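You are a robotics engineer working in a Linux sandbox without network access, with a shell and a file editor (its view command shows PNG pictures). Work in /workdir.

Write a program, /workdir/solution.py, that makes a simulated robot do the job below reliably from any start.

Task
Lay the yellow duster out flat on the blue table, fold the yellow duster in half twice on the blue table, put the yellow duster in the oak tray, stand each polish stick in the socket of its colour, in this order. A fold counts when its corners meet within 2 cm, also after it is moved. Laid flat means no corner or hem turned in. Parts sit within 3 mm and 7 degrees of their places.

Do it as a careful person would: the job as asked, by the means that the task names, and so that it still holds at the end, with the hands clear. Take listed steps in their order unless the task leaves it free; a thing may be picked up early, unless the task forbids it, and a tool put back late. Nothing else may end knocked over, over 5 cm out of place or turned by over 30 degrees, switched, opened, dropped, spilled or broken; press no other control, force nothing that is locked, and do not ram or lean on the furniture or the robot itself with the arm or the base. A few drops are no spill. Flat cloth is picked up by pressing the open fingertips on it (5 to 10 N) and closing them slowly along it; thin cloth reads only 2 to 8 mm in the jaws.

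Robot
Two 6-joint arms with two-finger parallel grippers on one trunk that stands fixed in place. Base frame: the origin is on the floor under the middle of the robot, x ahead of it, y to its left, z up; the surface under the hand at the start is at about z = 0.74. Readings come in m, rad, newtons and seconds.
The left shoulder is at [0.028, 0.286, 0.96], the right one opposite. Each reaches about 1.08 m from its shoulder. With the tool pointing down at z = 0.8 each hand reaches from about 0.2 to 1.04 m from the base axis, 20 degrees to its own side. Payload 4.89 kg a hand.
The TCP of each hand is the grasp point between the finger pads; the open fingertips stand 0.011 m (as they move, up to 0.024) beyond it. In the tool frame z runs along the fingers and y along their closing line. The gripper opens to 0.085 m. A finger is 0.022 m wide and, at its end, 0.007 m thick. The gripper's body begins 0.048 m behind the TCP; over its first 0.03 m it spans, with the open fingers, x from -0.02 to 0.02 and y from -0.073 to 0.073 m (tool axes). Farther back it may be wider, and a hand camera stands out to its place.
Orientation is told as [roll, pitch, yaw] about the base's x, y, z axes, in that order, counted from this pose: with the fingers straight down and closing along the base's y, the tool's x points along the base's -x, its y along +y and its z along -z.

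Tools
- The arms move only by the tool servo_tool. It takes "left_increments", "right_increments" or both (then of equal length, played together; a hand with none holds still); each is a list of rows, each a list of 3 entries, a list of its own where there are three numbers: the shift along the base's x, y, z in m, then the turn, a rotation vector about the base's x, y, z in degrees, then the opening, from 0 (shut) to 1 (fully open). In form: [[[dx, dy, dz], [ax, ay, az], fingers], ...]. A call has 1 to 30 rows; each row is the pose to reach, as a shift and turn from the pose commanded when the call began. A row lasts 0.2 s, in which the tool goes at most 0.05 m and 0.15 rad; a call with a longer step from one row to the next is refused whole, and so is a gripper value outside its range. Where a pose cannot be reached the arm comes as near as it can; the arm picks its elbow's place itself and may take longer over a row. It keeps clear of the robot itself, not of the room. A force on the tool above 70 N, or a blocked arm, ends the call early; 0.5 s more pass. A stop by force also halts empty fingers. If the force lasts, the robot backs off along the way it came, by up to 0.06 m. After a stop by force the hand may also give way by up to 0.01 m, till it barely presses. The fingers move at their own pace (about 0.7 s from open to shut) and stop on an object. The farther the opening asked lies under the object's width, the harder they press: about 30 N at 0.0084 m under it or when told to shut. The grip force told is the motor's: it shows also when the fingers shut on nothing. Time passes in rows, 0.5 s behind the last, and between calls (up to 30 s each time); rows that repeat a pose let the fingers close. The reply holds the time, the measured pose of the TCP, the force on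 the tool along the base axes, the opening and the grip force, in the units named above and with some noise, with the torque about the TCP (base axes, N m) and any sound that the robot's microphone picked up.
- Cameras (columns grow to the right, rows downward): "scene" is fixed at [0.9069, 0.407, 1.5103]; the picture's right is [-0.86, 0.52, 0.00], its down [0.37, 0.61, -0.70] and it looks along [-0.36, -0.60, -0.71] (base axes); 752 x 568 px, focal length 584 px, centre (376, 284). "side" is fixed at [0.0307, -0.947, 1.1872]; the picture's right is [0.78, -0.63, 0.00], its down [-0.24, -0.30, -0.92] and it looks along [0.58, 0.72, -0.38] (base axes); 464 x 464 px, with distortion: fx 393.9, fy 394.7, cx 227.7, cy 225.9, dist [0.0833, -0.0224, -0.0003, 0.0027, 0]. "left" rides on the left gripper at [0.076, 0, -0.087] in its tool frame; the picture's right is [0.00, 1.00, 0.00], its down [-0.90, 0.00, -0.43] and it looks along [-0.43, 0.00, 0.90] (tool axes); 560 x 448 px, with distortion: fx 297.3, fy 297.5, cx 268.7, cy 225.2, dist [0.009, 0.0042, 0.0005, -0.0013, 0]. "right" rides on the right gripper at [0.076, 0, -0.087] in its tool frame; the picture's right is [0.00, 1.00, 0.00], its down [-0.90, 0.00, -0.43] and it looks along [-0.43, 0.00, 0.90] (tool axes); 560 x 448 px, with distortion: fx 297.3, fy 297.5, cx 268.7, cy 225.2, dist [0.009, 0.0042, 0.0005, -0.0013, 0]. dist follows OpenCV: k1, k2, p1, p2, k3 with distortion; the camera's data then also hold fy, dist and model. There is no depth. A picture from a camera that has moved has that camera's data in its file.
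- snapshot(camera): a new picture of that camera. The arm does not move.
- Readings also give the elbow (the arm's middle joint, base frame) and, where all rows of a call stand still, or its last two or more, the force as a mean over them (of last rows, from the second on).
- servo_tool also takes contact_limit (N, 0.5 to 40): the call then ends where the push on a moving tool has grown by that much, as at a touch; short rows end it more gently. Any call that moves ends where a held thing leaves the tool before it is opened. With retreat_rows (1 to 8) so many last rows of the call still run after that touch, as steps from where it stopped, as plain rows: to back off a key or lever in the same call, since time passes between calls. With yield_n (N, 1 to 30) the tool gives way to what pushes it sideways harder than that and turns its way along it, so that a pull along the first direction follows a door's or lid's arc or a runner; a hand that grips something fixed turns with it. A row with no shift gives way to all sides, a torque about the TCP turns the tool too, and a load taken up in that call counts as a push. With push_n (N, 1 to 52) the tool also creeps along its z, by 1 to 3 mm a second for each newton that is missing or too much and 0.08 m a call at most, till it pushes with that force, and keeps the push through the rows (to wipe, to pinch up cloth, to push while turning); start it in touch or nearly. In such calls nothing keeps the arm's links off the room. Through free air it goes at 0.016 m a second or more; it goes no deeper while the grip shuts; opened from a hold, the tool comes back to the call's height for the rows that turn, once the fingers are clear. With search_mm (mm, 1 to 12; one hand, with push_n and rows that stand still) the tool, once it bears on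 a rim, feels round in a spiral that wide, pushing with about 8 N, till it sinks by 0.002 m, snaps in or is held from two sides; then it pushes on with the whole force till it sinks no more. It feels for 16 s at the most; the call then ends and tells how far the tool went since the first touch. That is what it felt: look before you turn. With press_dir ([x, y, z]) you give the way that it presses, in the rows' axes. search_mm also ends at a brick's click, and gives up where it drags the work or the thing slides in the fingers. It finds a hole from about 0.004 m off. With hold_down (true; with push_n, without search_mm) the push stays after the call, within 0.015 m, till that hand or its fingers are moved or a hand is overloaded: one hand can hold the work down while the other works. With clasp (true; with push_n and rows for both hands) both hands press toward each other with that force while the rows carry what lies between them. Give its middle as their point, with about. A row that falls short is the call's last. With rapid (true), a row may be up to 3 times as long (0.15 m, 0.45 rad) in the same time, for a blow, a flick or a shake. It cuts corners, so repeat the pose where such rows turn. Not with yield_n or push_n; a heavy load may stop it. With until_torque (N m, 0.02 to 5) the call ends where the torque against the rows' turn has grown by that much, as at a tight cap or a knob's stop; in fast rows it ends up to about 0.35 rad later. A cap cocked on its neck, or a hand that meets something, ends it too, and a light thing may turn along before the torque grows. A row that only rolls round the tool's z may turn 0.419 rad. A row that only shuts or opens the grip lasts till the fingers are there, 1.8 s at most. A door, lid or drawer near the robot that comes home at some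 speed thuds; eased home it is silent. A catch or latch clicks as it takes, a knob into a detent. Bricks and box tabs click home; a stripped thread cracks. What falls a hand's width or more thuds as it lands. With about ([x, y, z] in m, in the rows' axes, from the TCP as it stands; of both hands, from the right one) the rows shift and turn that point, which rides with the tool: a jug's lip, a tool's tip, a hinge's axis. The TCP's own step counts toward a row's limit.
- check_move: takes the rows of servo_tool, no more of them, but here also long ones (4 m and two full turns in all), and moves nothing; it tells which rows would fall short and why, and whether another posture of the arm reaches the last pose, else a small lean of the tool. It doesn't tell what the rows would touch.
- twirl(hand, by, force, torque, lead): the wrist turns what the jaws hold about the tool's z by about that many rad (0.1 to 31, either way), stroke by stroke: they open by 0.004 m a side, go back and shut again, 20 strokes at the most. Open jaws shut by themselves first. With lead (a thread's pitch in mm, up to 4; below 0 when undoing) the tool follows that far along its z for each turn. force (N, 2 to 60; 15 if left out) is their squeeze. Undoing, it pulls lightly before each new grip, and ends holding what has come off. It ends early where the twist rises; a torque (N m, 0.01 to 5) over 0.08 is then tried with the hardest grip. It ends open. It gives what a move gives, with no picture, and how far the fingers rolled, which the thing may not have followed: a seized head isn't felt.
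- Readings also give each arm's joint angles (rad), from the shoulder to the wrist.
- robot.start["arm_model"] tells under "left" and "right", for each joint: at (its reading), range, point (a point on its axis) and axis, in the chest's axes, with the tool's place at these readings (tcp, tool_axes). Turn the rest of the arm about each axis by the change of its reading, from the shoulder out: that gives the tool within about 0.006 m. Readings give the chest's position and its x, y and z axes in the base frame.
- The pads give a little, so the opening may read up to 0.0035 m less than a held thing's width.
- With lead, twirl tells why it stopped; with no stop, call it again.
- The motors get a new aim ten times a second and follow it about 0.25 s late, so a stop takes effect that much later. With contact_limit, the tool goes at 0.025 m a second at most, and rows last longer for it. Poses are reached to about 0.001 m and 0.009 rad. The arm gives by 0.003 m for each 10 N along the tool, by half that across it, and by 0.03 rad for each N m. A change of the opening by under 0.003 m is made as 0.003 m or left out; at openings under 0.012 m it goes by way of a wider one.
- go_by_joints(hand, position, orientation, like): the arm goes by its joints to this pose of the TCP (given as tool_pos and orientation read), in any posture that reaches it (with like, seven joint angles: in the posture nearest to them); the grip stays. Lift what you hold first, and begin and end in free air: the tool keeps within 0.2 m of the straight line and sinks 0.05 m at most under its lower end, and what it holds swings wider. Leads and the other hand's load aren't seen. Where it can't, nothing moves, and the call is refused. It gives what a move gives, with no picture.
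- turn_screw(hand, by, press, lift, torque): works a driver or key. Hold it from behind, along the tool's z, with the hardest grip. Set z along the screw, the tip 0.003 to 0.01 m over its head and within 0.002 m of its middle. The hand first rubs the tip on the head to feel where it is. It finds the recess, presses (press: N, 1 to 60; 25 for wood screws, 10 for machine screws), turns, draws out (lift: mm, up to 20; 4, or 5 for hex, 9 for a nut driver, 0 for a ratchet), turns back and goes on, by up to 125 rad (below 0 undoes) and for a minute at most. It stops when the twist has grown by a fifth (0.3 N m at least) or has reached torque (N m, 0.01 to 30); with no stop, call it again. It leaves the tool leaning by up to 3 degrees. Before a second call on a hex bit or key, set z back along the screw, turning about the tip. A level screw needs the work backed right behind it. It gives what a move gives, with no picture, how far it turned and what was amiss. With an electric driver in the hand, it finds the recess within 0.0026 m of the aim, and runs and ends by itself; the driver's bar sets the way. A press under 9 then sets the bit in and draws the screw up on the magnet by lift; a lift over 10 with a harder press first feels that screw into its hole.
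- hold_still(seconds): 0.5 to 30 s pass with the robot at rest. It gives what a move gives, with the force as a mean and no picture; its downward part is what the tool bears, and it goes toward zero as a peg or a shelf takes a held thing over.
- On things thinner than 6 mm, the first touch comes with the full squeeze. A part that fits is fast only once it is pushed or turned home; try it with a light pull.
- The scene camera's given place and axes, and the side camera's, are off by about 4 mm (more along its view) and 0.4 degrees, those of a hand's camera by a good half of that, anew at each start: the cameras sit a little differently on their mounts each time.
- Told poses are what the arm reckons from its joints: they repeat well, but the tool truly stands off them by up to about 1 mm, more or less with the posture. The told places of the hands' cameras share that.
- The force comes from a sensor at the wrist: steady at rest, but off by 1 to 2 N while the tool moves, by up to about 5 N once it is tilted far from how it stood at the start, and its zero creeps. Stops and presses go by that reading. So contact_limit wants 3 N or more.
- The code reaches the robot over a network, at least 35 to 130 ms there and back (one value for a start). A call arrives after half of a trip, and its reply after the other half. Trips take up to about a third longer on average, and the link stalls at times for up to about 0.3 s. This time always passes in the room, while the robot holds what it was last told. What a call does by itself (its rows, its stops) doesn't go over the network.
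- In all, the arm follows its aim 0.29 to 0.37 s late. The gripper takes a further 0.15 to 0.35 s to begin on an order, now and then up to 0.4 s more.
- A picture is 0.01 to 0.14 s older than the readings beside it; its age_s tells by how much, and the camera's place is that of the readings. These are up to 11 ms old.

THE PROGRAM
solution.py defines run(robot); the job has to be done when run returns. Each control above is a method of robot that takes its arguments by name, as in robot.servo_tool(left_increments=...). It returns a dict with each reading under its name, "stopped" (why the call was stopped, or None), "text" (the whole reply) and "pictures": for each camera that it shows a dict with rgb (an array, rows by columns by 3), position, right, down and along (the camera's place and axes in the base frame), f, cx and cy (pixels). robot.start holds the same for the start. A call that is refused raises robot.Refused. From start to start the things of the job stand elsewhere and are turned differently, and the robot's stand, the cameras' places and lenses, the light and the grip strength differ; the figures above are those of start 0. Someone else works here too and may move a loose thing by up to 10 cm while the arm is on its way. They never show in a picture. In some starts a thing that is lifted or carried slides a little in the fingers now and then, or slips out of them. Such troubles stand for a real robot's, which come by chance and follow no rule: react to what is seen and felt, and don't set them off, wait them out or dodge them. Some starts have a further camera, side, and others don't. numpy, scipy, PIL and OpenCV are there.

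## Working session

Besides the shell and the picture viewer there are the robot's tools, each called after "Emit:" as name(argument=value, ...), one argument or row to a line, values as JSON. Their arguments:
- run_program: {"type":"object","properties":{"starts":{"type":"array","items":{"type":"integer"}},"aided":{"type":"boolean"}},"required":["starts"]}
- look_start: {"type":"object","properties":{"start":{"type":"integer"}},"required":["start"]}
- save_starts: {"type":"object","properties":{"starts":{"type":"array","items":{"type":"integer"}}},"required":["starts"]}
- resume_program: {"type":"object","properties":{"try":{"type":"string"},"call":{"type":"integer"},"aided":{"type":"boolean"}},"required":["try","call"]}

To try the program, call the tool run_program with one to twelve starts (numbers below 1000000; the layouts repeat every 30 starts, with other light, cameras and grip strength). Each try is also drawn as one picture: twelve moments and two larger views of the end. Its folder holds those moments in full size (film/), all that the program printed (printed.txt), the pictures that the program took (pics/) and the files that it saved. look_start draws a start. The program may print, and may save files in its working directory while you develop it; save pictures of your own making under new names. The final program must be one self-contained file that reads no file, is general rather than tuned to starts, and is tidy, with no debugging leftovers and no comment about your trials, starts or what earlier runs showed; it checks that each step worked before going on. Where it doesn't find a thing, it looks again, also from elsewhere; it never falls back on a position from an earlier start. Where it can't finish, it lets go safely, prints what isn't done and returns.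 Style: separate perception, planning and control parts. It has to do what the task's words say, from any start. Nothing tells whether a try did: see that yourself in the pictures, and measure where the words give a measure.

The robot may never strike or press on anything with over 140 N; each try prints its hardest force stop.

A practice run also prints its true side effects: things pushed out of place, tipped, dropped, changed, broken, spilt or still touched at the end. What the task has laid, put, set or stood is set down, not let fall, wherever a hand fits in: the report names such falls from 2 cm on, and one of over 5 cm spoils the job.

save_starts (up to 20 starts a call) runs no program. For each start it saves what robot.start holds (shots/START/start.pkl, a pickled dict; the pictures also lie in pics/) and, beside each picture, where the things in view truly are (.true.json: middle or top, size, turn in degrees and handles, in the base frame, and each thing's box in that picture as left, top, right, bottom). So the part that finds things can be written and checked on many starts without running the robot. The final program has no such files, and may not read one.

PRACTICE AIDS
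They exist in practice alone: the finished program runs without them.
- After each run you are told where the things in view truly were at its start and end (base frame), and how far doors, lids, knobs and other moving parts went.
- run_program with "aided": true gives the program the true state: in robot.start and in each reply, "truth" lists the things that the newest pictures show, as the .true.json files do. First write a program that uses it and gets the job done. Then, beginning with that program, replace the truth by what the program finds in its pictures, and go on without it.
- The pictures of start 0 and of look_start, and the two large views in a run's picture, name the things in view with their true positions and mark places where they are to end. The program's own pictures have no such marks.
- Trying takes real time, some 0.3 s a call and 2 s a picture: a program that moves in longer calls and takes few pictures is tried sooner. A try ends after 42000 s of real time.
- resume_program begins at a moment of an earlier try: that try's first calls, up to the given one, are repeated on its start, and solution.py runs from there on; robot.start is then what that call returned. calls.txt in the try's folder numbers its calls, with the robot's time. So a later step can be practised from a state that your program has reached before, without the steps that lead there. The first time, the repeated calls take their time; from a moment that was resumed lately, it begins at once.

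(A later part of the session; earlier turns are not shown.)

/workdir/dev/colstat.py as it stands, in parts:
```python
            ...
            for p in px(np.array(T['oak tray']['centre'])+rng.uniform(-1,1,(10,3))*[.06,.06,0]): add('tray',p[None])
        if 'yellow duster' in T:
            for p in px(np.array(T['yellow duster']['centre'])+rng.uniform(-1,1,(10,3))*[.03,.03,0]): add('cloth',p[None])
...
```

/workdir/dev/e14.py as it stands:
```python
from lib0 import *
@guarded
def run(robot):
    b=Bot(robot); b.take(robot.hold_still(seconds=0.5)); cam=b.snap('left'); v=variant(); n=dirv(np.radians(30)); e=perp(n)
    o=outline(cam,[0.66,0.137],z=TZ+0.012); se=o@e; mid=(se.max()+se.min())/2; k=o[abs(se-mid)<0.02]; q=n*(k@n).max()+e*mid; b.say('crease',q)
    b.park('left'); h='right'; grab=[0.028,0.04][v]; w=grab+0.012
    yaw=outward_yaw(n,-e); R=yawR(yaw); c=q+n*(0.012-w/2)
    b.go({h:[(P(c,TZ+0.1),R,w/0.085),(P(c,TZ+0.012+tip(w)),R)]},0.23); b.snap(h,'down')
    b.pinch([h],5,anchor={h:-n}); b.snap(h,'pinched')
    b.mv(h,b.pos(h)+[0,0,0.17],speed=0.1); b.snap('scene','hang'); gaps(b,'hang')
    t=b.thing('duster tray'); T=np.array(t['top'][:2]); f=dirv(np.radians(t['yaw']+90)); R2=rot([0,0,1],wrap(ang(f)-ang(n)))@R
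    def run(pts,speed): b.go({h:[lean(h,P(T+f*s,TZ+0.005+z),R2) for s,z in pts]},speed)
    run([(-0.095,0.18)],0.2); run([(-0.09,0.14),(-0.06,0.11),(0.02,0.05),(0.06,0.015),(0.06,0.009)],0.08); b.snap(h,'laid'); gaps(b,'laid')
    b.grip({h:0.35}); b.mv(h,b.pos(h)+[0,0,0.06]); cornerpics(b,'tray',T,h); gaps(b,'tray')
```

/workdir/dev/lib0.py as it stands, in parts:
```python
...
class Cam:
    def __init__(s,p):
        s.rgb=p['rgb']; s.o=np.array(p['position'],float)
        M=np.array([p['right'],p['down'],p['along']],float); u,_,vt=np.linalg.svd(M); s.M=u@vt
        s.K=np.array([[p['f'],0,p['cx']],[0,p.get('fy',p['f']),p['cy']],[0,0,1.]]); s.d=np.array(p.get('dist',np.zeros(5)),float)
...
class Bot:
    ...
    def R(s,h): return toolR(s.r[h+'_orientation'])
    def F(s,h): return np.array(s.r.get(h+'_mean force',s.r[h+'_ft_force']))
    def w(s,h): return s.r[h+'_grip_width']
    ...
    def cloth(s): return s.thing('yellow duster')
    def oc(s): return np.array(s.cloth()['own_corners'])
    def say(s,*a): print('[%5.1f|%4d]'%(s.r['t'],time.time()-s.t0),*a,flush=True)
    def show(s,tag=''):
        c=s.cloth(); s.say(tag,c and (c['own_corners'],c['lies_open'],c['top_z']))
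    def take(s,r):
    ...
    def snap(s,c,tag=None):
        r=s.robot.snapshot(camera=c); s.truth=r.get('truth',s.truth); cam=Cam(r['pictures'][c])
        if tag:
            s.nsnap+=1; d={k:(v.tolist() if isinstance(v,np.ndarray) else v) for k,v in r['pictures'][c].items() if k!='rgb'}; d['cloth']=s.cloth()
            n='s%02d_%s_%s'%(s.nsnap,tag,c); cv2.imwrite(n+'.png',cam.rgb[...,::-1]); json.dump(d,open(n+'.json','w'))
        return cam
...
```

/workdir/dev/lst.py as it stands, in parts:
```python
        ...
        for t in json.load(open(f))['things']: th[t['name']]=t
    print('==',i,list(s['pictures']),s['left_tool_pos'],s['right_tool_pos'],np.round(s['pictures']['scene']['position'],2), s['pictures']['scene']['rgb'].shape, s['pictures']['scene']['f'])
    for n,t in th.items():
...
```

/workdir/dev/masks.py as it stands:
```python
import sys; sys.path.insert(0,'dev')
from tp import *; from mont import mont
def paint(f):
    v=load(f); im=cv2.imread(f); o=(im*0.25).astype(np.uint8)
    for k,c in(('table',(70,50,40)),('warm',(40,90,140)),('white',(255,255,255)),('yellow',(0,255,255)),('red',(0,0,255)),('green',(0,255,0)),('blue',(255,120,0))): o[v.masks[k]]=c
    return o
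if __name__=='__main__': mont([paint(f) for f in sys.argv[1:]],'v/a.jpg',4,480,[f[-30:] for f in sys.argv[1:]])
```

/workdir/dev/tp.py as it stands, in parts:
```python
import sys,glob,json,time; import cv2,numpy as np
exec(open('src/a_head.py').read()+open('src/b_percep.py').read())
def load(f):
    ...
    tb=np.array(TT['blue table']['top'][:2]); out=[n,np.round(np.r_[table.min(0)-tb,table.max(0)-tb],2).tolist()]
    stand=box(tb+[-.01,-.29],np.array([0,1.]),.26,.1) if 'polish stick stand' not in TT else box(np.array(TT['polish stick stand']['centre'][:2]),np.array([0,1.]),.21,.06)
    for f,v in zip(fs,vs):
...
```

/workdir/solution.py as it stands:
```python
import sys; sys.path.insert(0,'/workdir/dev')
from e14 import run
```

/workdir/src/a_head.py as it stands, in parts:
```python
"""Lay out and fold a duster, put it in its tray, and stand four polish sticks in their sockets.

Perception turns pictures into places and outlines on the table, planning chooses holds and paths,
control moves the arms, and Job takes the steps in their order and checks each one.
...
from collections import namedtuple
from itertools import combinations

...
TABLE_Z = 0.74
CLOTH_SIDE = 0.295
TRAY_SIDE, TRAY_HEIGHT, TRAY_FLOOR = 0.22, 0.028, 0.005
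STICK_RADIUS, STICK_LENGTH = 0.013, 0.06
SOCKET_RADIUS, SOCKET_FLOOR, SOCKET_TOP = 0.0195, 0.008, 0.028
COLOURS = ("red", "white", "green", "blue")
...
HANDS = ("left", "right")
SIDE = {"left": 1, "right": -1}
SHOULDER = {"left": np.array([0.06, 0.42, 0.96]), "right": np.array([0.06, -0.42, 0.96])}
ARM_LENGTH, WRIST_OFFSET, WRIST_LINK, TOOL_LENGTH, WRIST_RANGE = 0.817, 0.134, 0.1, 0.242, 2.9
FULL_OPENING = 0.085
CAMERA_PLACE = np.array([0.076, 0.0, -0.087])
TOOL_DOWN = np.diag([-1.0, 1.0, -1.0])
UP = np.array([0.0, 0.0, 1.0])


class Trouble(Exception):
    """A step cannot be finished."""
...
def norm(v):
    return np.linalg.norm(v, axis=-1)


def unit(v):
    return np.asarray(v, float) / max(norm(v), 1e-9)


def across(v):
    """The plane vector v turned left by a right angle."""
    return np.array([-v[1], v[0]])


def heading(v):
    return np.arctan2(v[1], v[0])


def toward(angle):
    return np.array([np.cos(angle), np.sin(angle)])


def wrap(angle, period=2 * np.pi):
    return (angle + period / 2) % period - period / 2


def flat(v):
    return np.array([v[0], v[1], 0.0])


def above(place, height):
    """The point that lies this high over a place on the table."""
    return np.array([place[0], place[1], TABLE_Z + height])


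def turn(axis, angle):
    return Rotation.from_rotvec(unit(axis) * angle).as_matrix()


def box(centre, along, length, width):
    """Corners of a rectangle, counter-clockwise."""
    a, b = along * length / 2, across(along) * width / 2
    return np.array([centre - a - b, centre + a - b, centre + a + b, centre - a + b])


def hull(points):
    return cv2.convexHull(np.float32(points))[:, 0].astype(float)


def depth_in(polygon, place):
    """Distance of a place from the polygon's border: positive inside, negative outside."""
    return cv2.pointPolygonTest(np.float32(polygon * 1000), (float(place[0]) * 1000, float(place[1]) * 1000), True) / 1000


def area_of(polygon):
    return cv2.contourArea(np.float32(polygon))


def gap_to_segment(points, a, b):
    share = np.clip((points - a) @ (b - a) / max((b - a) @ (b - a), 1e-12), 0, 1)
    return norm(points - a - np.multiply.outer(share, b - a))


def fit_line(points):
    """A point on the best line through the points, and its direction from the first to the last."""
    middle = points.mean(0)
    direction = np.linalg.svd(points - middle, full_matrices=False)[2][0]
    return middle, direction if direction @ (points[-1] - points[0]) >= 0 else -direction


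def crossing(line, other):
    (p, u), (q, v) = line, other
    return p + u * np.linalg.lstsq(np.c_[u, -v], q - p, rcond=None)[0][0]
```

View /workdir/v/a.jpg

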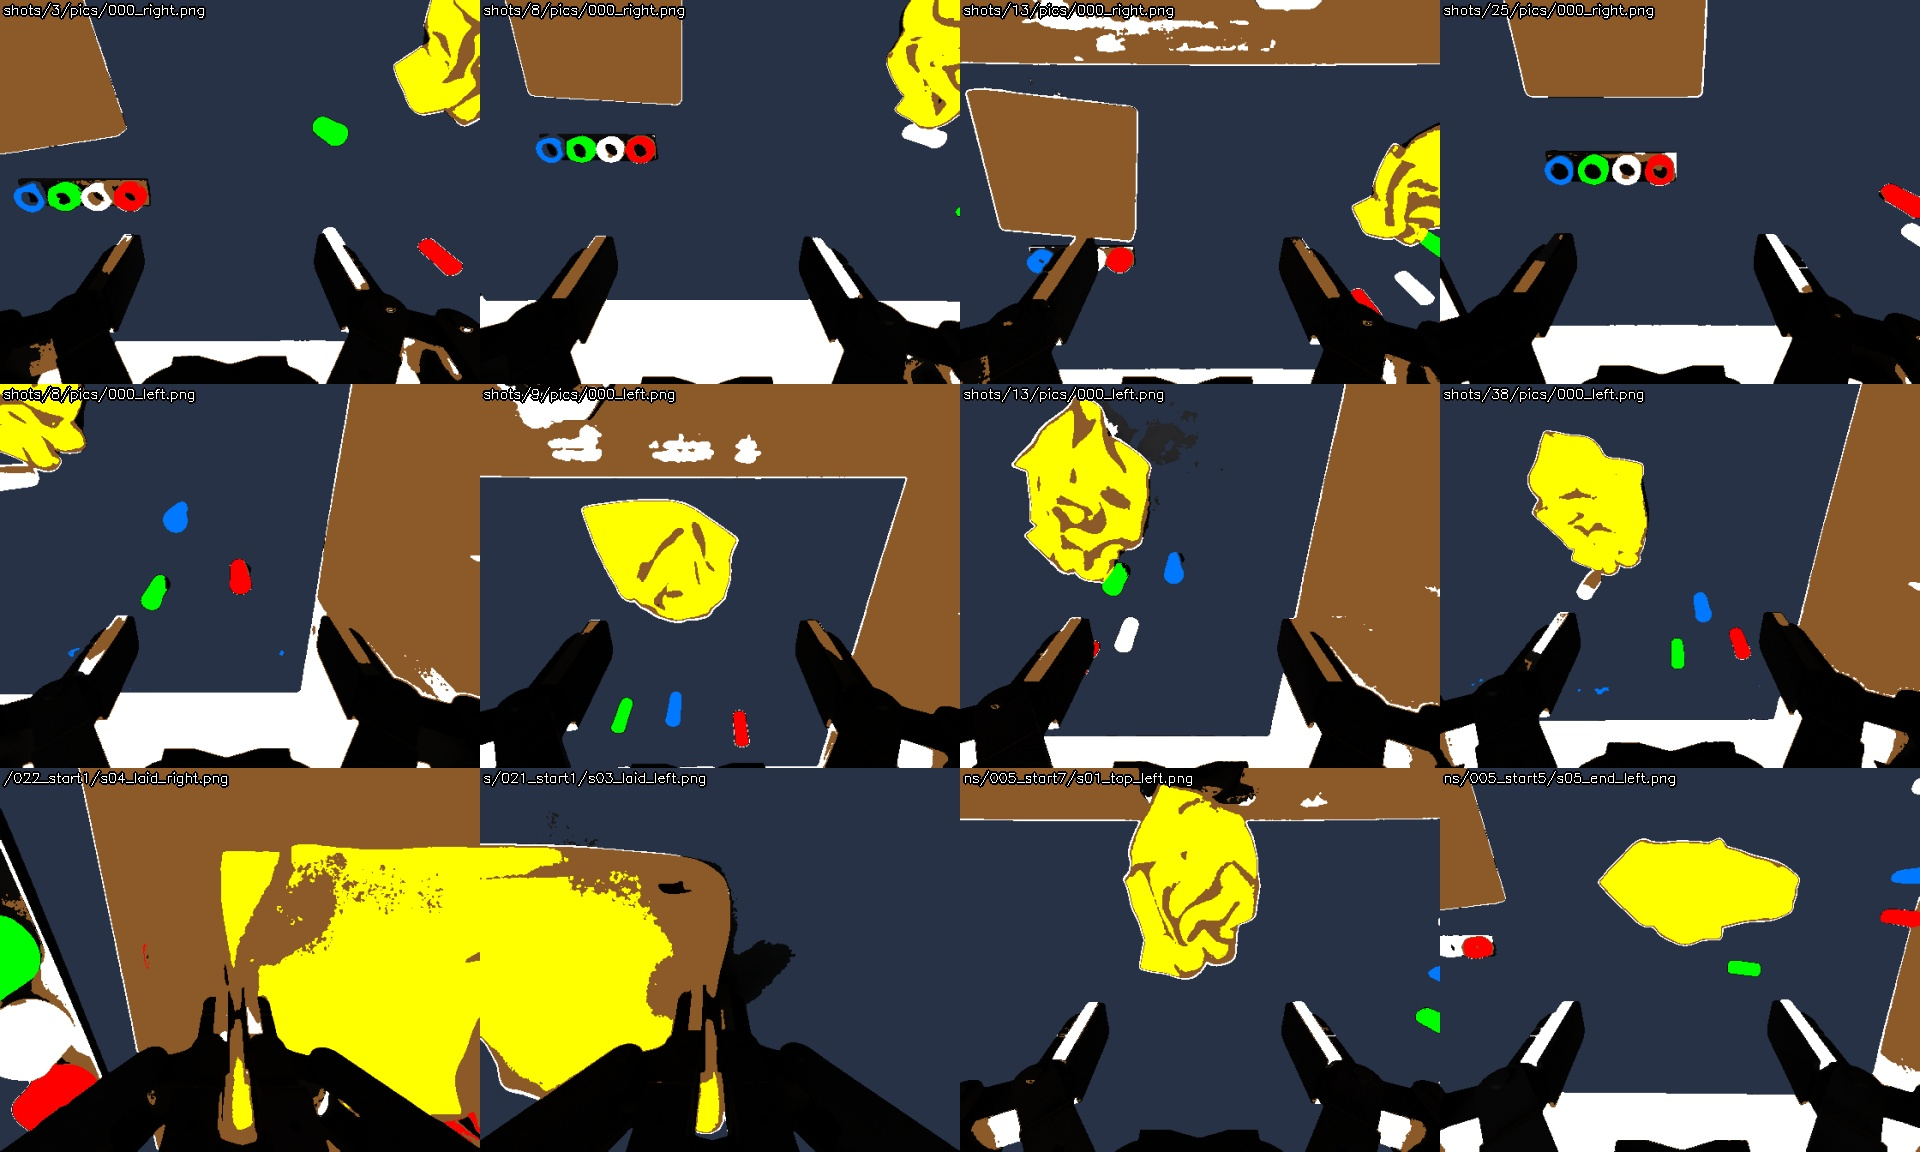

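```bash
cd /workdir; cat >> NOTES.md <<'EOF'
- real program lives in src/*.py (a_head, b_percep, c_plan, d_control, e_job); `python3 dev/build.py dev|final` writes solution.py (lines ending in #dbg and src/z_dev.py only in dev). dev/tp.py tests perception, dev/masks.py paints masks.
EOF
python3 - <<'EOF'
s=open('src/a_head.py').read()
s=s.replace("from itertools import combinations","from itertools import permutations, product")
s=s.replace("SOCKET_RADIUS, SOCKET_FLOOR, SOCKET_TOP = 0.0195, 0.008, 0.028","SOCKET_RADIUS, SOCKET_PITCH, SOCKET_FLOOR, SOCKET_TOP = 0.0195, 0.048, 0.008, 0.028")
s=s.replace("FULL_OPENING = 0.085\n","FULL_OPENING, FINGER_THICKNESS, SHUT_TIPS = 0.085, 0.007, 0.024\n")
s=s.replace("CAMERA_PLACE = np.array([0.076, 0.0, -0.087])\n","CAMERA_PLACE = np.array([0.076, 0.0, -0.087])\nCLEAR_SIGHT = np.array([-0.174, 0.0, 0.985])        # middle of what a hand camera sees past the fingers\n")
s=s.replace("UP = np.array([0.0, 0.0, 1.0])","UP = np.array([0.0, 0.0, 1.0])\nAHEAD, LEFTWARD = np.eye(2)")
s=s.replace('''def hull(points):
    return cv2.convexHull(np.float32(points))[:, 0].astype(float)


''','')
s=s.replace('''    return cv2.pointPolygonTest(np.float32(polygon * 1000), (float(place[0]) * 1000, float(place[1]) * 1000), True) / 1000''','''    return cv2.pointPolygonTest(np.float32(polygon * 1e3), (float(place[0] * 1e3), float(place[1] * 1e3)), True) / 1e3''')
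open('src/a_head.py','w').write(s)
EOF
cat > src/b_percep.py <<'EOF'

# ---------------------------------------------------------------------------------------------
# Perception
# ---------------------------------------------------------------------------------------------

Stick = namedtuple("Stick", "place axis fit")                   # axis is None while it stands upright
Socket = namedtuple("Socket", "place fit")
Tip = namedtuple("Tip", "index place angle sides bluntness merit")


class Tray(namedtuple("Tray", "place along")):
    def border(self, margin=0.0):
        return box(self.place, self.along, TRAY_SIDE + 2 * margin, TRAY_SIDE + 2 * margin)


class Stand(namedtuple("Stand", "place along sockets")):
    def border(self, margin=0.0):
        return box(self.place, self.along, 4 * SOCKET_PITCH + 2 * margin, SOCKET_PITCH + 2 * margin)


class Grid:
    """A square raster on the table; rows run along x and columns along y."""

    def __init__(self, centre, half, step):
        self.start, self.step = np.asarray(centre, float) - half, step
        ticks = np.arange(round(2 * half / step)) * step
        self.places = np.stack(np.meshgrid(ticks, ticks, indexing="ij"), -1) + self.start

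    def fill(self, polygon):
        mask = np.zeros(self.places.shape[:2], np.uint8)
        cv2.fillPoly(mask, [np.int32(np.round((polygon - self.start) / self.step))[:, ::-1].copy()], 1)
        return mask > 0

    def borders(self, mask):
        """Outlines of the mask's patches, the largest first."""
        found = cv2.findContours(np.uint8(mask), cv2.RETR_EXTERNAL, cv2.CHAIN_APPROX_NONE)[0]
        return [c[:, 0, ::-1] * self.step + self.start for c in sorted(found, key=cv2.contourArea, reverse=True)]


def disc(radius):
    return cv2.getStructuringElement(cv2.MORPH_ELLIPSE, (2 * radius + 1, 2 * radius + 1))


def opened(mask, radius):
    return cv2.morphologyEx(np.uint8(mask), cv2.MORPH_OPEN, disc(radius)) > 0


def closed(mask, radius):
    return cv2.morphologyEx(np.uint8(mask), cv2.MORPH_CLOSE, disc(radius)) > 0


def grown(mask, radius):
    return cv2.dilate(np.uint8(mask), disc(radius)) > 0


class View:
    """One picture, its camera model and its colour masks.

    offset corrects the camera's told place along the picture's right and down;
    fingers says that it is a hand camera, whose lower corners show the gripper.
    """

    def __init__(self, picture, offset=(0.0, 0.0), fingers=False):
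        u, _, vt = np.linalg.svd(np.array([picture["right"], picture["down"], picture["along"]], float))
        self.axes = u @ vt
        self.origin = np.array(picture["position"], float) + np.array(offset) @ self.axes[:2]
        f, cx, cy = picture["f"], picture["cx"], picture["cy"]
        self.matrix = np.array([[f, 0, cx], [0, picture.get("fy", f), cy], [0, 0, 1]], float)
        self.distortion = np.array(picture.get("dist", np.zeros(5)), float)
        rows, columns = np.indices(picture["rgb"].shape[:2])
        gripper = ((rows > cy + 0.11 * f) & (abs(columns - cx) > 0.27 * f)) | (rows > cy + 0.6 * f)
        self.clear = np.pad(~(gripper & fingers)[2:-2, 2:-2], 2)
        masks = self.sort_colours(cv2.GaussianBlur(np.float32(picture["rgb"]), (0, 0), 0.8) + 4)
        self.masks = {colour: mask & self.clear for colour, mask in masks.items()}

    @staticmethod
    def sort_colours(rgb):
        """Masks by colour; pale ones are judged against the table's own blue, which carries the colour cast."""
        r, g, b = np.moveaxis(rgb, -1, 0)
        table = (b > 1.06 * r) & (b > g) & (b > 45)
        usual = np.median(rgb[table], 0) if table.sum() > 500 else np.array([115.0, 128.0, 147.0])
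        warmth = np.log(r / b * usual[2] / usual[0])
        blueness = np.where(table, b + g - 2 * r, usual[2] + usual[1] - 2 * usual[0])
        small = cv2.resize(np.uint8(np.clip(blueness, 0, 255)), None, fx=0.25, fy=0.25, interpolation=cv2.INTER_AREA)
        nearby = cv2.resize(cv2.medianBlur(small, 41), r.shape[::-1])
        red = (r > 1.45 * g) & (g - b < 0.3 * (r - b)) & (r > 45)
        green = (g > 1.12 * r) & (g > 1.15 * b) & (g > 25)
        warm = (warmth > 0.56) & (r > 40) & ~red & ~green
        return {"table": table, "red": red, "green": green, "warm": warm,
                "blue": table & (blueness - nearby > 32) & (g > 1.18 * r),
                "white": (warmth > 0.17) & ~warm & (r > 0.95 * b) & (r < 1.2 * g) & (g > 0.68 * usual[1]) & ~green,
                "yellow": warm & (g > 0.72 * r) & (g - b > 0.72 * (r - b)) & (b < 0.62 * g)}

    def project(self, points):
        c = (np.asarray(points, float) - self.origin) @ self.axes.T
        x, y = (c[..., i] / np.maximum(c[..., 2], 1e-3) for i in (0, 1))
        k1, k2, p1, p2, k3 = self.distortion
        rr = np.minimum(x * x + y * y, 2.5)
        gain = 1 + rr * (k1 + rr * (k2 + rr * k3))
        bent = np.stack([x * gain + 2 * p1 * x * y + p2 * (rr + 2 * x * x),
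                         y * gain + 2 * p2 * x * y + p1 * (rr + 2 * y * y)], -1)
        return bent * np.diag(self.matrix)[:2] + self.matrix[:2, 2]

    def place_of(self, pixel, height):
        """Where the pixel's ray is this high over the table."""
        x, y = cv2.undistortPoints(np.float64(pixel).reshape(1, 1, 2), self.matrix, self.distortion).ravel()
        ray = np.array([x, y, 1]) @ self.axes
        return (self.origin + ray * (TABLE_Z + height - self.origin[2]) / min(ray[2], -1e-3))[:2]

    def slant(self, place):
        """How far the line of sight to a place runs sideways for each metre that it falls."""
        return (place - self.origin[:2]) / (self.origin[2] - TABLE_Z)

    def from_above(self, mask, grid, height=0.0):
        """The mask laid onto the grid, for things at this height."""
        points = np.dstack([grid.places, np.full(grid.places.shape[:2], TABLE_Z + height)])
        pixels = np.float32(np.clip(self.project(points), -10, 5000))
        return cv2.remap(np.float32(mask), pixels[..., 0], pixels[..., 1], cv2.INTER_LINEAR) > 0.5


def camera_offset(views, places):
    """The error of a hand camera's place, from where two of its views put the same thing."""
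    shifts = [view.axes[:2, :2] + np.outer(view.axes[:2, 2], view.slant(place)) for view, place in zip(views, places)]
    return np.linalg.solve((shifts[0] - shifts[1]).T, places[1] - places[0])


# Table, tray, stand and sticks

def find_table(views):
    """The rectangle of the blue top, as far as the views show it."""
    grid = Grid((0.8, 0.0), 1.2, 0.005)
    borders = grid.borders(np.any([opened(view.from_above(view.masks["table"], grid), 5) for view in views], 0))
    if not borders or area_of(borders[0]) < 0.05:
        return None
    top = grid.fill(borders[0])
    spans = [np.flatnonzero(count > 0.3 * count.max())[[0, -1]] for count in (top.sum(1), top.sum(0))]
    low, high = np.array(spans).T * grid.step + grid.start
    return box((low + high) / 2, AHEAD, *(high - low))


def find_tray(view, table):
    """The wooden square on the table, or None if the view does not show all of it."""
    grid = Grid(table.mean(0), 0.7, 0.002)
    wood = view.from_above(view.masks["warm"], grid, TRAY_HEIGHT) & grid.fill(table)
    yellow = view.from_above(view.masks["yellow"], grid, TRAY_HEIGHT)
    for border in grid.borders(opened(closed(wood, 2), 12)):
        centre, size, angle = cv2.minAreaRect(np.float32(border))
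        square = max(abs(np.array(size) - TRAY_SIDE)) < 0.018 and area_of(border) > 0.88 * size[0] * size[1]
        if square and yellow[grid.fill(border)].mean() < 0.7:
            return Tray(np.array(centre, float), toward(wrap(np.radians(angle), np.pi / 2)))
    return None


RIM = np.array([toward(angle) for angle in np.arange(20) * np.pi / 10])


def upright_cylinder(place, radius, low, high):
    return np.array([above(place + radius * spoke, height) for height in (low, high) for spoke in RIM])


def standing_stick(place, floor=0.0):
    return upright_cylinder(place, STICK_RADIUS, floor, floor + STICK_LENGTH)


def socket_ring(place):
    return upright_cylinder(place, SOCKET_RADIUS, SOCKET_FLOOR, SOCKET_TOP)


def lying_stick(pose):
    """pose holds the place of its middle and the heading of its axis, as an arc at its end."""
    axis = toward(pose[2] / STICK_LENGTH)
    return np.array([above(pose[:2] + axis * end + across(axis) * STICK_RADIUS * x, STICK_RADIUS * (1 + y))
                     for end in (-STICK_LENGTH / 2, STICK_LENGTH / 2) for x, y in RIM])


def overlap(view, patch, points):
    """Shared over joint area of a convex patch of pixels and the outline of a convex body."""
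    body = cv2.convexHull(np.float32(view.project(points)))
    shared = cv2.intersectConvexConvex(patch, body)[0]
    return shared / (cv2.contourArea(patch) + cv2.contourArea(body) - shared)


def fit_body(view, patch, shape, guess):
    """The parameters with which a shape covers the patch best, and how well it does."""
    simplex = np.vstack([guess, guess + 0.004 * np.eye(len(guess))])
    best = minimize(lambda p: -overlap(view, patch, shape(p)), guess, method="Nelder-Mead",
                    options={"initial_simplex": simplex, "xatol": 2e-4, "fatol": 2e-3, "maxfev": 80})
    return best.x, -best.fun


def colour_patches(view, colour, table):
    """Convex patches of a colour that are wholly in view, over the table, and of a stick's or socket's size."""
    cut_off = grown(~view.clear, 1)
    for border in cv2.findContours(np.uint8(opened(view.masks[colour], 1 + (colour == "white"))),
                                   cv2.RETR_EXTERNAL, cv2.CHAIN_APPROX_NONE)[0]:
        patch = cv2.convexHull(np.float32(border))
        moments = cv2.moments(patch)
        if moments["m00"] < 40 or cut_off[border[:, 0, 1], border[:, 0, 0]].any():
            continue
        middle = np.array([moments["m10"], moments["m01"]]) / moments["m00"]
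        place = view.place_of(middle, 0.03)
        size = moments["m00"] * (norm(above(place, 0.03) - view.origin) / view.matrix[0, 0]) ** 2
        if depth_in(table, place) > -0.01 and 3e-4 < size < 5e-3:
            yield patch, middle


def socket_candidates(view, colour, table):
    fits = [Socket(*fit_body(view, patch, socket_ring, view.place_of(middle, 0.018)))
            for patch, middle in colour_patches(view, colour, table)]
    return [socket for socket in fits if socket.fit > 0.65]


def find_socket(view, colour, table):
    """The empty socket of this colour, or None."""
    good = [socket for socket in socket_candidates(view, colour, table) if socket.fit > 0.8]
    return max(good, key=lambda socket: socket.fit, default=None)


def find_stand(view, table):
    """The row of four empty sockets; a single unclear one is told from the other three if it lies between them."""
    slots = (np.arange(4) - 1.5) * SOCKET_PITCH
    found = {colour: socket_candidates(view, colour, table) for colour in COLOURS}
    best, best_score = None, 2.0
    for first, last in permutations(COLOURS, 2):
        for a, b in product(found[first], found[last]):
            if abs(norm(b.place - a.place) - 3 * SOCKET_PITCH) > 0.01:
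                continue
            for inner in permutations(set(COLOURS) - {first, last}):
                order, along = (first, *inner, last), unit(b.place - a.place)
                expected = (a.place + b.place) / 2 + np.outer(slots, along)
                seen = [(slot, socket) for slot, colour, place in zip(slots, order, expected)
                        for socket in found[colour] if norm(socket.place - place) < 0.008]
                score = sum(socket.fit for _, socket in seen)
                if score > best_score:
                    middle = np.average([socket.place - slot * along for slot, socket in seen], 0,
                                        [socket.fit ** 8 for _, socket in seen])
                    best, best_score = Stand(middle, along, dict(zip(order, middle + np.outer(slots, along)))), score
    return best


def find_stick(view, colour, table, stand):
    """The stick of this colour, upright or lying, anywhere but on the stand; None if it is not seen well.

    From a slant the two ways of lying look much alike, and upright is preferred the more.
    """
    found = []
    for patch, middle in colour_patches(view, colour, table):
        if depth_in(stand.border(0.003), view.place_of(middle, 0.02)) > 0:
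            continue
        place, fit = fit_body(view, patch, standing_stick, view.place_of(middle, STICK_LENGTH / 2))
        level = np.array([view.place_of(pixel, STICK_RADIUS) for pixel in patch[:, 0]])
        guess = np.r_[view.place_of(middle, STICK_RADIUS), heading(fit_line(level)[1]) * STICK_LENGTH]
        pose, lying_fit = fit_body(view, patch, lying_stick, guess)
        if lying_fit > fit + 0.05 + 0.15 * norm(view.slant(place)):
            found.append(Stick(pose[:2], toward(pose[2] / STICK_LENGTH), lying_fit))
        else:
            found.append(Stick(place, None, fit))
    return max((stick for stick in found if stick.fit > 0.6), key=lambda stick: stick.fit, default=None)


def stick_stands_in(view, colour, socket):
    """Whether the view shows the top of an upright stick right over the socket."""
    top = SOCKET_FLOOR + STICK_LENGTH
    grid = Grid(socket, 0.03, 0.001)
    face = grid.fill(socket + 0.8 * STICK_RADIUS * RIM)
    return view.from_above(view.masks[colour], grid, top)[face].mean() > 0.85


# The duster

class Outline:
    """The duster's outline on the table, counter-clockwise in even steps."""

    STEP = 0.002

    def __init__(self, border, whole):
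        if cv2.contourArea(np.float32(border), True) < 0:
            border = border[::-1]
        border = sum(np.roll(border, k, 0) for k in range(-2, 3)) / 5
        ring = np.vstack([border, border[:1]])
        run = np.r_[0, np.cumsum(norm(np.diff(ring, axis=0)))]
        self.points = np.stack([np.interp(np.arange(0, run[-1], self.STEP), run, ring[:, i]) for i in (0, 1)], 1)
        self.whole = whole
        self.area = area_of(self.points)
        self.cover = self.area / CLOTH_SIDE ** 2
        centre, size, angle = cv2.minAreaRect(np.float32(self.points))
        self.place = np.array(centre, float)
        self.length, self.width = max(size), min(size)
        self.along = toward(np.radians(angle) + (size[0] < size[1]) * np.pi / 2)
        self.tips = self.find_tips()

    def stretch(self, first, last):
        """The points from one index on to another."""
        return self.points[(first + np.arange((last - first) % len(self.points) + 1)) % len(self.points)]

    def tip_at(self, index):
        """The bend of the outline at an index; merit tells how much it looks like one of the duster's own corners."""
        ahead = fit_line(self.stretch(index + 3, index + 14))
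        behind = fit_line(self.stretch(index - 14, index - 3)[::-1])
        angle = (heading(behind[1]) - heading(ahead[1])) % (2 * np.pi)
        bluntness = norm(self.points - crossing(ahead, behind)).min()
        merit = np.exp(-((angle - np.pi / 2) / 0.42) ** 2 - (bluntness / 0.005) ** 2)
        return Tip(index, self.points[index], angle, (ahead[1], behind[1]), bluntness, merit)

    def find_tips(self):
        onward, before = np.roll(self.points, -7, 0) - self.points, self.points - np.roll(self.points, 7, 0)
        bend = wrap(heading(onward.T) - heading(before.T))
        peak = np.all([bend >= np.roll(bend, k) for k in range(-9, 10)], 0)
        return [self.tip_at(index) for index in np.flatnonzero(peak & (bend > 0.45))]

    def bow(self, a, b):
        """How far the outline between two tips leaves the straight line."""
        return gap_to_segment(self.stretch(a.index, b.index), a.place, b.place).max()

    def corners(self):
        """The bends that stand out farthest toward the corners of the bounding rectangle, counter-clockwise."""
        diagonals = [toward(heading(self.along) + np.pi / 4 + k * np.pi / 2) for k in range(4)]
        return [self.tip_at(int(np.argmax(self.points @ diagonal))) for diagonal in diagonals]

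    def edge_point(self, place, outward):
        """Where the line from a place inside the outline leaves it."""
        offsets = self.points - place
        return place + outward * (offsets[abs(offsets @ across(outward)) < 0.012] @ outward).max()


def find_cloth(view, table, tray, height=0.003):
    """The outline of the largest yellow patch; off the wood its pale and shaded parts count too."""
    coarse = Grid(table.mean(0), 0.75, 0.005)
    patches = coarse.borders(opened(view.from_above(view.masks["yellow"], coarse, height), 1))
    patches = [p for p in patches if area_of(p) > 0.003 and depth_in(table, p.mean(0)) > -0.05]
    if not patches:
        return None
    grid = Grid(patches[0].mean(0), 0.33, 0.001)
    yellow = closed(opened(view.from_above(view.masks["yellow"], grid, height), 2), 4)
    off_wood = grid.fill(table - 0.008 * np.sign(table - table.mean(0))) & ~grid.fill(tray.border(0.02))
    cloth = opened(yellow | (view.from_above(view.masks["warm"], grid, height) & off_wood), 1)
    border = max(grid.borders(cloth), key=lambda b: (grid.fill(b) & yellow).sum())
    hidden = ~view.from_above(view.clear, grid, height)
    return Outline(border, not (grown(grid.fill(border), 4) & hidden).any())


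def lies_flat(outline):
    """Whether the outline is the full square with four crisp corners."""
    corners = outline.corners()
    places = np.array([corner.place for corner in corners])
    sides, diagonals = norm(places - np.roll(places, 1, 0)), norm(places[:2] - places[2:])
    return (outline.cover > 0.92 and sides.min() > CLOTH_SIDE - 0.018 and abs(diagonals[0] - diagonals[1]) < 0.02
            and all(c.bluntness < 0.005 and abs(c.angle - np.pi / 2) < 0.35 for c in corners))


def is_folded(outline, times):
    """Whether the outline is that of the duster folded in half so many times, its layers edge on edge."""
    length, width = CLOTH_SIDE / times, CLOTH_SIDE / 2
    return (-0.02 < outline.length - length < 0.015 and -0.02 < outline.width - width < 0.012
            and outline.area > 0.9 * outline.length * outline.width)

EOF
cat > src/c_plan.py <<'EOF'

# ---------------------------------------------------------------------------------------------
# Planning
# ---------------------------------------------------------------------------------------------

class Pose(namedtuple("Pose", "point yaw lean opening")):
    """Where the shut fingertips are, the hand's turn about the vertical, its lean as a level rotation vector,
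    and the opening of the jaws."""

    @property
    def axes(self):
        return Rotation.from_rotvec(flat(self.lean)).as_matrix() @ turn(UP, self.yaw) @ TOOL_DOWN

    @property
    def tcp(self):
        return self.point - SHUT_TIPS * self.axes[:, 2]

    @property
    def closing(self):
        return across(toward(self.yaw))

    def moved(self, shift=(0.0, 0.0), rise=0.0):
        return self._replace(point=self.point + flat(shift) + rise * UP)

    def at(self, place, height):
        return self._replace(point=above(place, height))

    def turned(self, angle):
        return self._replace(yaw=self.yaw + angle, lean=(turn(UP, angle) @ flat(self.lean))[:2])

    def open(self, opening):
        return self._replace(opening=opening)

    def blend(self, other, share):
        return Pose(*(a + (b - a) * share for a, b in zip(self[:3], other[:3])), other.opening)


NO_LEAN = np.zeros(2)
Hold = namedtuple("Hold", "place closing still")        # still points to the finger that is to stay where it is


def tip_retreat(opening):
    """How far the fingertips stand behind their shut place; they swing on links of 57 mm."""
    return 0.05715 - np.sqrt(0.05715 ** 2 - (opening / 2 - 0.0055) ** 2)


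def shoulder_pan(hand, pose):
    wrist = pose.tcp - TOOL_LENGTH * pose.axes[:, 2] - SHOULDER[hand]
    return heading(wrist) + SIDE[hand] * np.arcsin(WRIST_OFFSET / max(norm(wrist[:2]), WRIST_OFFSET))


def reach_to_spare(hand, pose):
    """By how much the arm reaches a pose, with its wrist in range and off the table; negative if it does not."""
    tool, pan = pose.axes[:, 2], shoulder_pan(hand, pose)
    link = np.cross(tool, flat(across(toward(pan))))
    wrist = pose.tcp - TOOL_LENGTH * tool - WRIST_LINK * unit(link)
    span = np.hypot((wrist - SHOULDER[hand])[:2] @ toward(pan), wrist[2] - SHOULDER[hand][2])
    return min(ARM_LENGTH - 0.02 - span, span - 0.24, norm(link) - 0.3, WRIST_RANGE - abs(pose.yaw - pan),
               wrist[2] - TABLE_Z - 0.13)


def leaning(hand, pose, most=0.9, axis=None):
    """The pose leaned toward the shoulder as little as the arm needs, about a given axis if so; or None."""
    outward = across(unit(SHOULDER[hand][:2] - pose.point[:2]))
    axis = outward if axis is None else axis * np.copysign(1, axis @ outward)
    for angle in np.arange(0, most + 1e-6, 0.03):
        if reach_to_spare(hand, leaned := pose._replace(lean=axis * angle)) > 0:
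            return leaned
    return None


def reaching(hand, pose):
    return leaning(hand, pose) or pose


def nearer_hand(place):
    return min(HANDS, key=lambda hand: norm(place - SHOULDER[hand][:2]))


def rest_pose(hand):
    return Pose(np.array([0.42, 0.55 * SIDE[hand], TABLE_Z + 0.32]), 0.0, NO_LEAN, FULL_OPENING)


def look_pose(hand, place, distance, yaw):
    """The pose from which the hand camera sees a place from this far, as steeply as the arm allows, and its slant."""
    outward = across(unit(SHOULDER[hand][:2] - place))
    for slant in np.arange(0, 1.0, 0.04):
        pose = Pose(np.zeros(3), yaw, across(toward(yaw)) * -np.arcsin(CLEAR_SIGHT[0]) + outward * slant, FULL_OPENING)
        camera = above(place, 0) - distance * pose.axes @ CLEAR_SIGHT
        pose = pose._replace(point=camera - pose.axes @ (CAMERA_PLACE - SHUT_TIPS * UP))
        if reach_to_spare(hand, pose) > 0:
            break
    return pose, slant


def best_look_pose(hand, place, distance, yaw_now):
    options = [look_pose(hand, place, distance, yaw) for yaw in (0, -np.pi / 2, np.pi / 2)]
    return min(options, key=lambda option: option[1] + 0.06 * abs(option[0].yaw - yaw_now))[0]


def survey_places(table):
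    middle, size = table.mean(0), np.ptp(table, axis=0)
    return [middle + size * share for share in ((-0.2, 0.25), (0.2, 0.25), (0.2, -0.25), (-0.2, -0.25))]


# The duster

class Lane(namedtuple("Lane", "near far middle")):
    """The strip across the table in which the duster is laid out and folded."""

    HALF_WIDTH = 0.23

    def at(self, x, offset=0.0):
        return np.array([x, self.middle + offset])

    def border(self, margin=0.0):
        return box(self.at((self.near + self.far) / 2), AHEAD,
                   self.far - self.near + 2 * margin, 2 * (self.HALF_WIDTH + margin))


def plan_lane(table, tray, stand):
    """The lane most nearly ahead of the robot that is free of the tray and the stand, as long as both hands reach."""
    (near, right), (far, left) = table.min(0), table.max(0)
    taken = np.vstack([tray.border(), stand.border()])[:, 1]
    middles = [y for y in np.arange(right + Lane.HALF_WIDTH, left - Lane.HALF_WIDTH, 0.01)
               if not taken.min() - Lane.HALF_WIDTH < y < taken.max() + Lane.HALF_WIDTH]
    if not middles:
        raise Trouble("there is no room to lay the duster out")
    middle = min(middles, key=lambda y: abs(y - np.clip(0, right + 0.45, left - 0.45)))
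    far = min(far - 0.12, near + 0.52)
    while far > near + 0.3 and not all(
            leaning(hand, Pose(above((far, middle + 0.12 * SIDE[hand]), 0), 0, NO_LEAN, 0), 0.4) for hand in HANDS):
        far -= 0.01
    return Lane(near + 0.02, far, middle)


def press_pose(hand, hold, opening, yaw_wanted):
    """The pose with both open fingertips on the table at a hold, or None; it may only lean about the closing line."""
    yaw = yaw_wanted + wrap(heading(hold.closing) - np.pi / 2 - yaw_wanted, np.pi)
    pose = Pose(above(hold.place, 0), yaw, NO_LEAN, opening)
    return leaning(hand, pose, 0.6, pose.closing)


def edge_hold(outline, tip, side, opening):
    """A hold just inside a tip that closes along its side ahead (0) or behind (1), both fingertips on the cloth."""
    along = tip.sides[side]
    inward = across(along) * (1 - 2 * side)
    for inset, margin in sorted(product((0.013, 0.02, 0.03), (0.01, 0.016, 0.024, 0.034)), key=sum):
        place = tip.place + along * (margin + opening / 2) + inward * inset
        fingers = [place + along * sign * (opening + FINGER_THICKNESS) / 2 for sign in (1, -1)]
        if all(depth_in(outline.points, finger) > 0.004 for finger in fingers):
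            return Hold(place, along, along)
    return None


def rank_tip_pairs(outline, last_held):
    """Pairs of tips, the most likely two neighbouring corners first; what was just let go of counts for less."""
    def merit(tip):
        return tip.merit - 0.3 * any(norm(tip.place - place) < 0.07 for place in last_held)

    ranked = []
    for a, b in permutations(outline.tips, 2):
        span = norm(a.place - b.place)
        if span > 0.17 and len(outline.stretch(a.index, b.index)) <= len(outline.points) / 2:
            edge = np.exp(-(outline.bow(a, b) / 0.025) ** 2) * min(span / CLOTH_SIDE, 1) * max(a.merit, b.merit)
            ranked.append((merit(a) + merit(b) + edge - 6 * max(0, span - CLOTH_SIDE - 0.015), a, b))
    return [(a, b) for _, a, b in sorted(ranked, key=lambda entry: -entry[0])]


def clear_of(place, obstacles, margin):
    return all(depth_in(border, place) < -margin for border in obstacles)


class Lift(namedtuple("Lift", "holds poses way")):
    """Holds and press poses by hand, and the way along the lane (1 or -1) that lays the same face up again."""


def two_hand_lifts(outline, last_held, table, obstacles, opening):
    """The ways of lifting the duster with both hands, the most promising first."""
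    for a, b in rank_tip_pairs(outline, last_held):
        pair = edge_hold(outline, a, 0, opening), edge_hold(outline, b, 1, opening)
        if None in pair or not all(depth_in(table, h.place) > 0.02 and clear_of(h.place, obstacles, 0.04) for h in pair):
            continue
        for way in sorted((1, -1), key=lambda w: w * (pair[0].place - pair[1].place)[1]):
            holds = dict(zip(HANDS[::-way], pair))
            line = holds["left"].place - holds["right"].place
            poses = {hand: press_pose(hand, hold, opening, heading(line) - np.pi / 2) for hand, hold in holds.items()}
            if None not in poses.values() and norm(line) > 0.13 and unit(line)[1] > -0.3:
                yield Lift(holds, poses, way)


def one_hand_lifts(outline, last_held, table, obstacles, opening):
    """The ways of lifting the duster by one tip, the most promising first, and at last by its middle."""
    tips = sorted(outline.tips, key=lambda tip: 0.7 * any(norm(tip.place - p) < 0.07 for p in last_held) - tip.merit)
    holds = [edge_hold(outline, tip, side, opening) for tip in tips for side in (0, 1)]
    holds += [Hold(outline.place, closing, np.zeros(2)) for closing in (LEFTWARD, AHEAD)]
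    for hold in holds:
        if hold and depth_in(table, hold.place) > 0.02 and (clear_of(hold.place, obstacles, 0.04) or not hold.still.any()):
            hand = nearer_hand(hold.place)
            if pose := press_pose(hand, hold, opening, 0):
                yield Lift({hand: hold}, {hand: pose}, 1 if toward(pose.yaw) @ (hold.place - outline.place) > 0 else -1)


def laying_track(start, direction, profile):
    """Places and heights along which hanging cloth is lowered and drawn out; profile lists (run, height)."""
    return [(start + direction * run, height) for run, height in profile]


def hang_profile(height, travel):
    """Down at 45 degrees, which lays the cloth without slack, then low over the table, which draws its hem out."""
    slope = min(height - 0.05, travel - 0.06)
    return [(0, height), (slope / 2, (height + 0.05) / 2), (slope, 0.05), (travel, 0.03)]


FOLD_HEIGHT = 0.155
FOLD_PROFILE = [(0, FOLD_HEIGHT), (0.02, 0.105), (0.13, 0.03), (0.2, 0.012), (0.2, 0.008)]
TRAY_PROFILE = [(-0.14, FOLD_HEIGHT), (-0.1, 0.14), (-0.04, 0.12), (0.0, 0.085), (0.04, 0.04), (0.066, 0.02), (0.066, 0.014)]


def first_fold_holds(outline, opening):
    """Holds and poses on the middles of two opposite edges: the ridge between them becomes the crease."""
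    corners = np.array([corner.place for corner in outline.corners()])
    middles = (corners + np.roll(corners, -1, 0)) / 2
    for k in sorted(range(4), key=lambda k: (middles[(k + 2) % 4] - middles[k])[1])[:3]:
        line = unit(middles[k] - middles[(k + 2) % 4])
        holds = {hand: Hold(outline.edge_point((middles[k] + middles[(k + 2) % 4]) / 2, line * SIDE[hand])
                            - line * SIDE[hand] * 0.016, across(line), np.zeros(2)) for hand in HANDS}
        poses = {hand: press_pose(hand, holds[hand], opening, heading(line) - np.pi / 2 * (1 + SIDE[hand]))
                 for hand in HANDS}
        if None not in poses.values():
            yield holds, poses


# The sticks

GRIP_HEIGHT, STICK_OPENING = 0.033, 0.046


def stick_pose(place, yaw, tilt, height=GRIP_HEIGHT, opening=STICK_OPENING):
    """The pose whose pads meet an upright stick; tilt leans the hand about its closing line."""
    pose = Pose(np.zeros(3), yaw, across(toward(yaw)) * tilt, opening)
    return pose._replace(point=above(place, height + 0.011) + 0.011 * pose.axes[:, 2])


def room_for_fingers(pose, things):
    """The least gap between the open fingers and the points of other things."""
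    if not len(things):
        return 1.0
    reach = pose.closing * (pose.opening / 2 + 0.008)
    return gap_to_segment(things, pose.point[:2] - reach, pose.point[:2] + reach).min() - 0.013


def plan_stick_grasp(hand, place, things, yaw_wanted, most_tilt=0.7):
    """The yaw and tilt with which a hand takes an upright stick with room for its fingers, and their cost; or None."""
    options = []
    for yaw in np.radians(np.arange(-120, 121, 15)):
        tilt = next((t for t in -np.arange(0, most_tilt + 1e-6, 0.05)
                     if reach_to_spare(hand, stick_pose(place, yaw, t).moved(rise=0.08)) > 0), None)
        if tilt is not None:
            cramped = max(0, 0.015 - room_for_fingers(stick_pose(place, yaw, tilt), things))
            options.append((100 * cramped + abs(tilt) + 0.05 * abs(yaw - yaw_wanted), yaw, tilt))
    return min(options, default=None)


def plan_set_down(hand, places, yaw, tilt, things):
    """The first of the places where a stick held at this tilt can be stood, with the pose for it; or None."""
    for place in places:
        for swing in np.radians((0, 20, -20, 45, -45, 70, -70, 90, -90)):
            pose = stick_pose(place, yaw + swing, tilt)
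            body = [place + toward(pose.yaw) * np.sin(tilt) * back for back in (0, 0.2)]
            roomy = not len(things) or abs(tilt) < 0.5 or gap_to_segment(things, *body).min() > 0.06
            if roomy and min(reach_to_spare(hand, pose), reach_to_spare(hand, pose.moved(rise=0.08))) > 0:
                return place, pose
    return None


def free_places(table, things, keep_out):
    """Places on the table where a stick can stand and be taken again."""
    low, high = table.min(0) + 0.045, table.max(0) - (0.1, 0.045)
    places = map(np.array, product(*(np.arange(a, b, 0.02) for a, b in zip(low, high))))
    return [place for place in places
            if clear_of(place, keep_out, 0) and (not len(things) or norm(things - place).min() > 0.06)]


def reaches_upright(hand, place):
    return reach_to_spare(hand, stick_pose(place, 0, 0).moved(rise=0.09)) > 0


def carrying_height(start, end, things):
    """How far a stick is raised on its way: just off the table where nothing is near, else over everything."""
    return 0.006 if not len(things) or gap_to_segment(things, start, end).min() > 0.05 else 0.078


def plan_righting(stick, things):
    """Hand, grasp pose and tilt after a quarter turn for a lying stick, the roomiest first.

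    The hand leans by 30 degrees toward the end that will be on top, and by 60 degrees the other way once it stands.
    """
    options = []
    for hand, end, whole_turns in product(HANDS, (1, -1), (0, 1, -1)):
        top = stick.axis * end
        yaw = heading(-top) + 2 * np.pi * whole_turns
        pose = stick_pose(stick.place + top * 0.012, yaw, -np.pi / 6, height=0.006)
        if min(reach_to_spare(hand, pose), reach_to_spare(hand, pose.moved(rise=0.1))) > 0:
            options.append((min(room_for_fingers(pose, things), 0.02) - 0.002 * abs(yaw), hand, pose))
    return [(hand, pose, np.pi / 3) for _, hand, pose in sorted(options, key=lambda option: -option[0])]

EOF
cat > src/d_control.py <<'EOF'

# ---------------------------------------------------------------------------------------------
# Control
# ---------------------------------------------------------------------------------------------

ROW_TIME, ROW_SHIFT, ROW_TURN, ROWS_PER_CALL = 0.2, 0.044, 0.135, 30
TRAVEL_HEIGHT = 0.11


class Arms:
    """Moves both arms through poses and reads their sensors and cameras."""

    def __init__(self, robot):
        self.robot, self.state = robot, robot.start
        self.opening = {hand: min(self.width(hand), FULL_OPENING) for hand in HANDS}
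        self.camera_offset = {hand: np.zeros(2) for hand in HANDS}

    def width(self, hand):
        return self.state[hand + "_grip_width"]

    def squeeze(self, hand):
        return self.state[hand + "_finger_force"]

    def pose(self, hand):
        axes = Rotation.from_euler("xyz", self.state[hand + "_orientation"]).as_matrix() @ TOOL_DOWN
        lean = unit(np.cross(-UP, axes[:, 2])) * np.arccos(np.clip(-axes[2, 2], -1, 1))
        yaw = heading(-(Rotation.from_rotvec(-lean).as_matrix() @ axes)[:, 0])
        pose = Pose(self.state[hand + "_tool_pos"] + SHUT_TIPS * axes[:, 2], yaw, lean[:2], self.opening[hand])
        pan = shoulder_pan(hand, pose)
        return pose._replace(yaw=pan + wrap(yaw - pan))

    def view(self, camera):
        picture = self.robot.snapshot(camera=camera)["pictures"][camera]
        return View(picture, self.camera_offset.get(camera, (0, 0)), camera in HANDS)

    def increments(self, rows):
        """The rows of poses as the robot takes them."""
        arguments = {}
        for hand, poses in rows.items():
            now = self.pose(hand)
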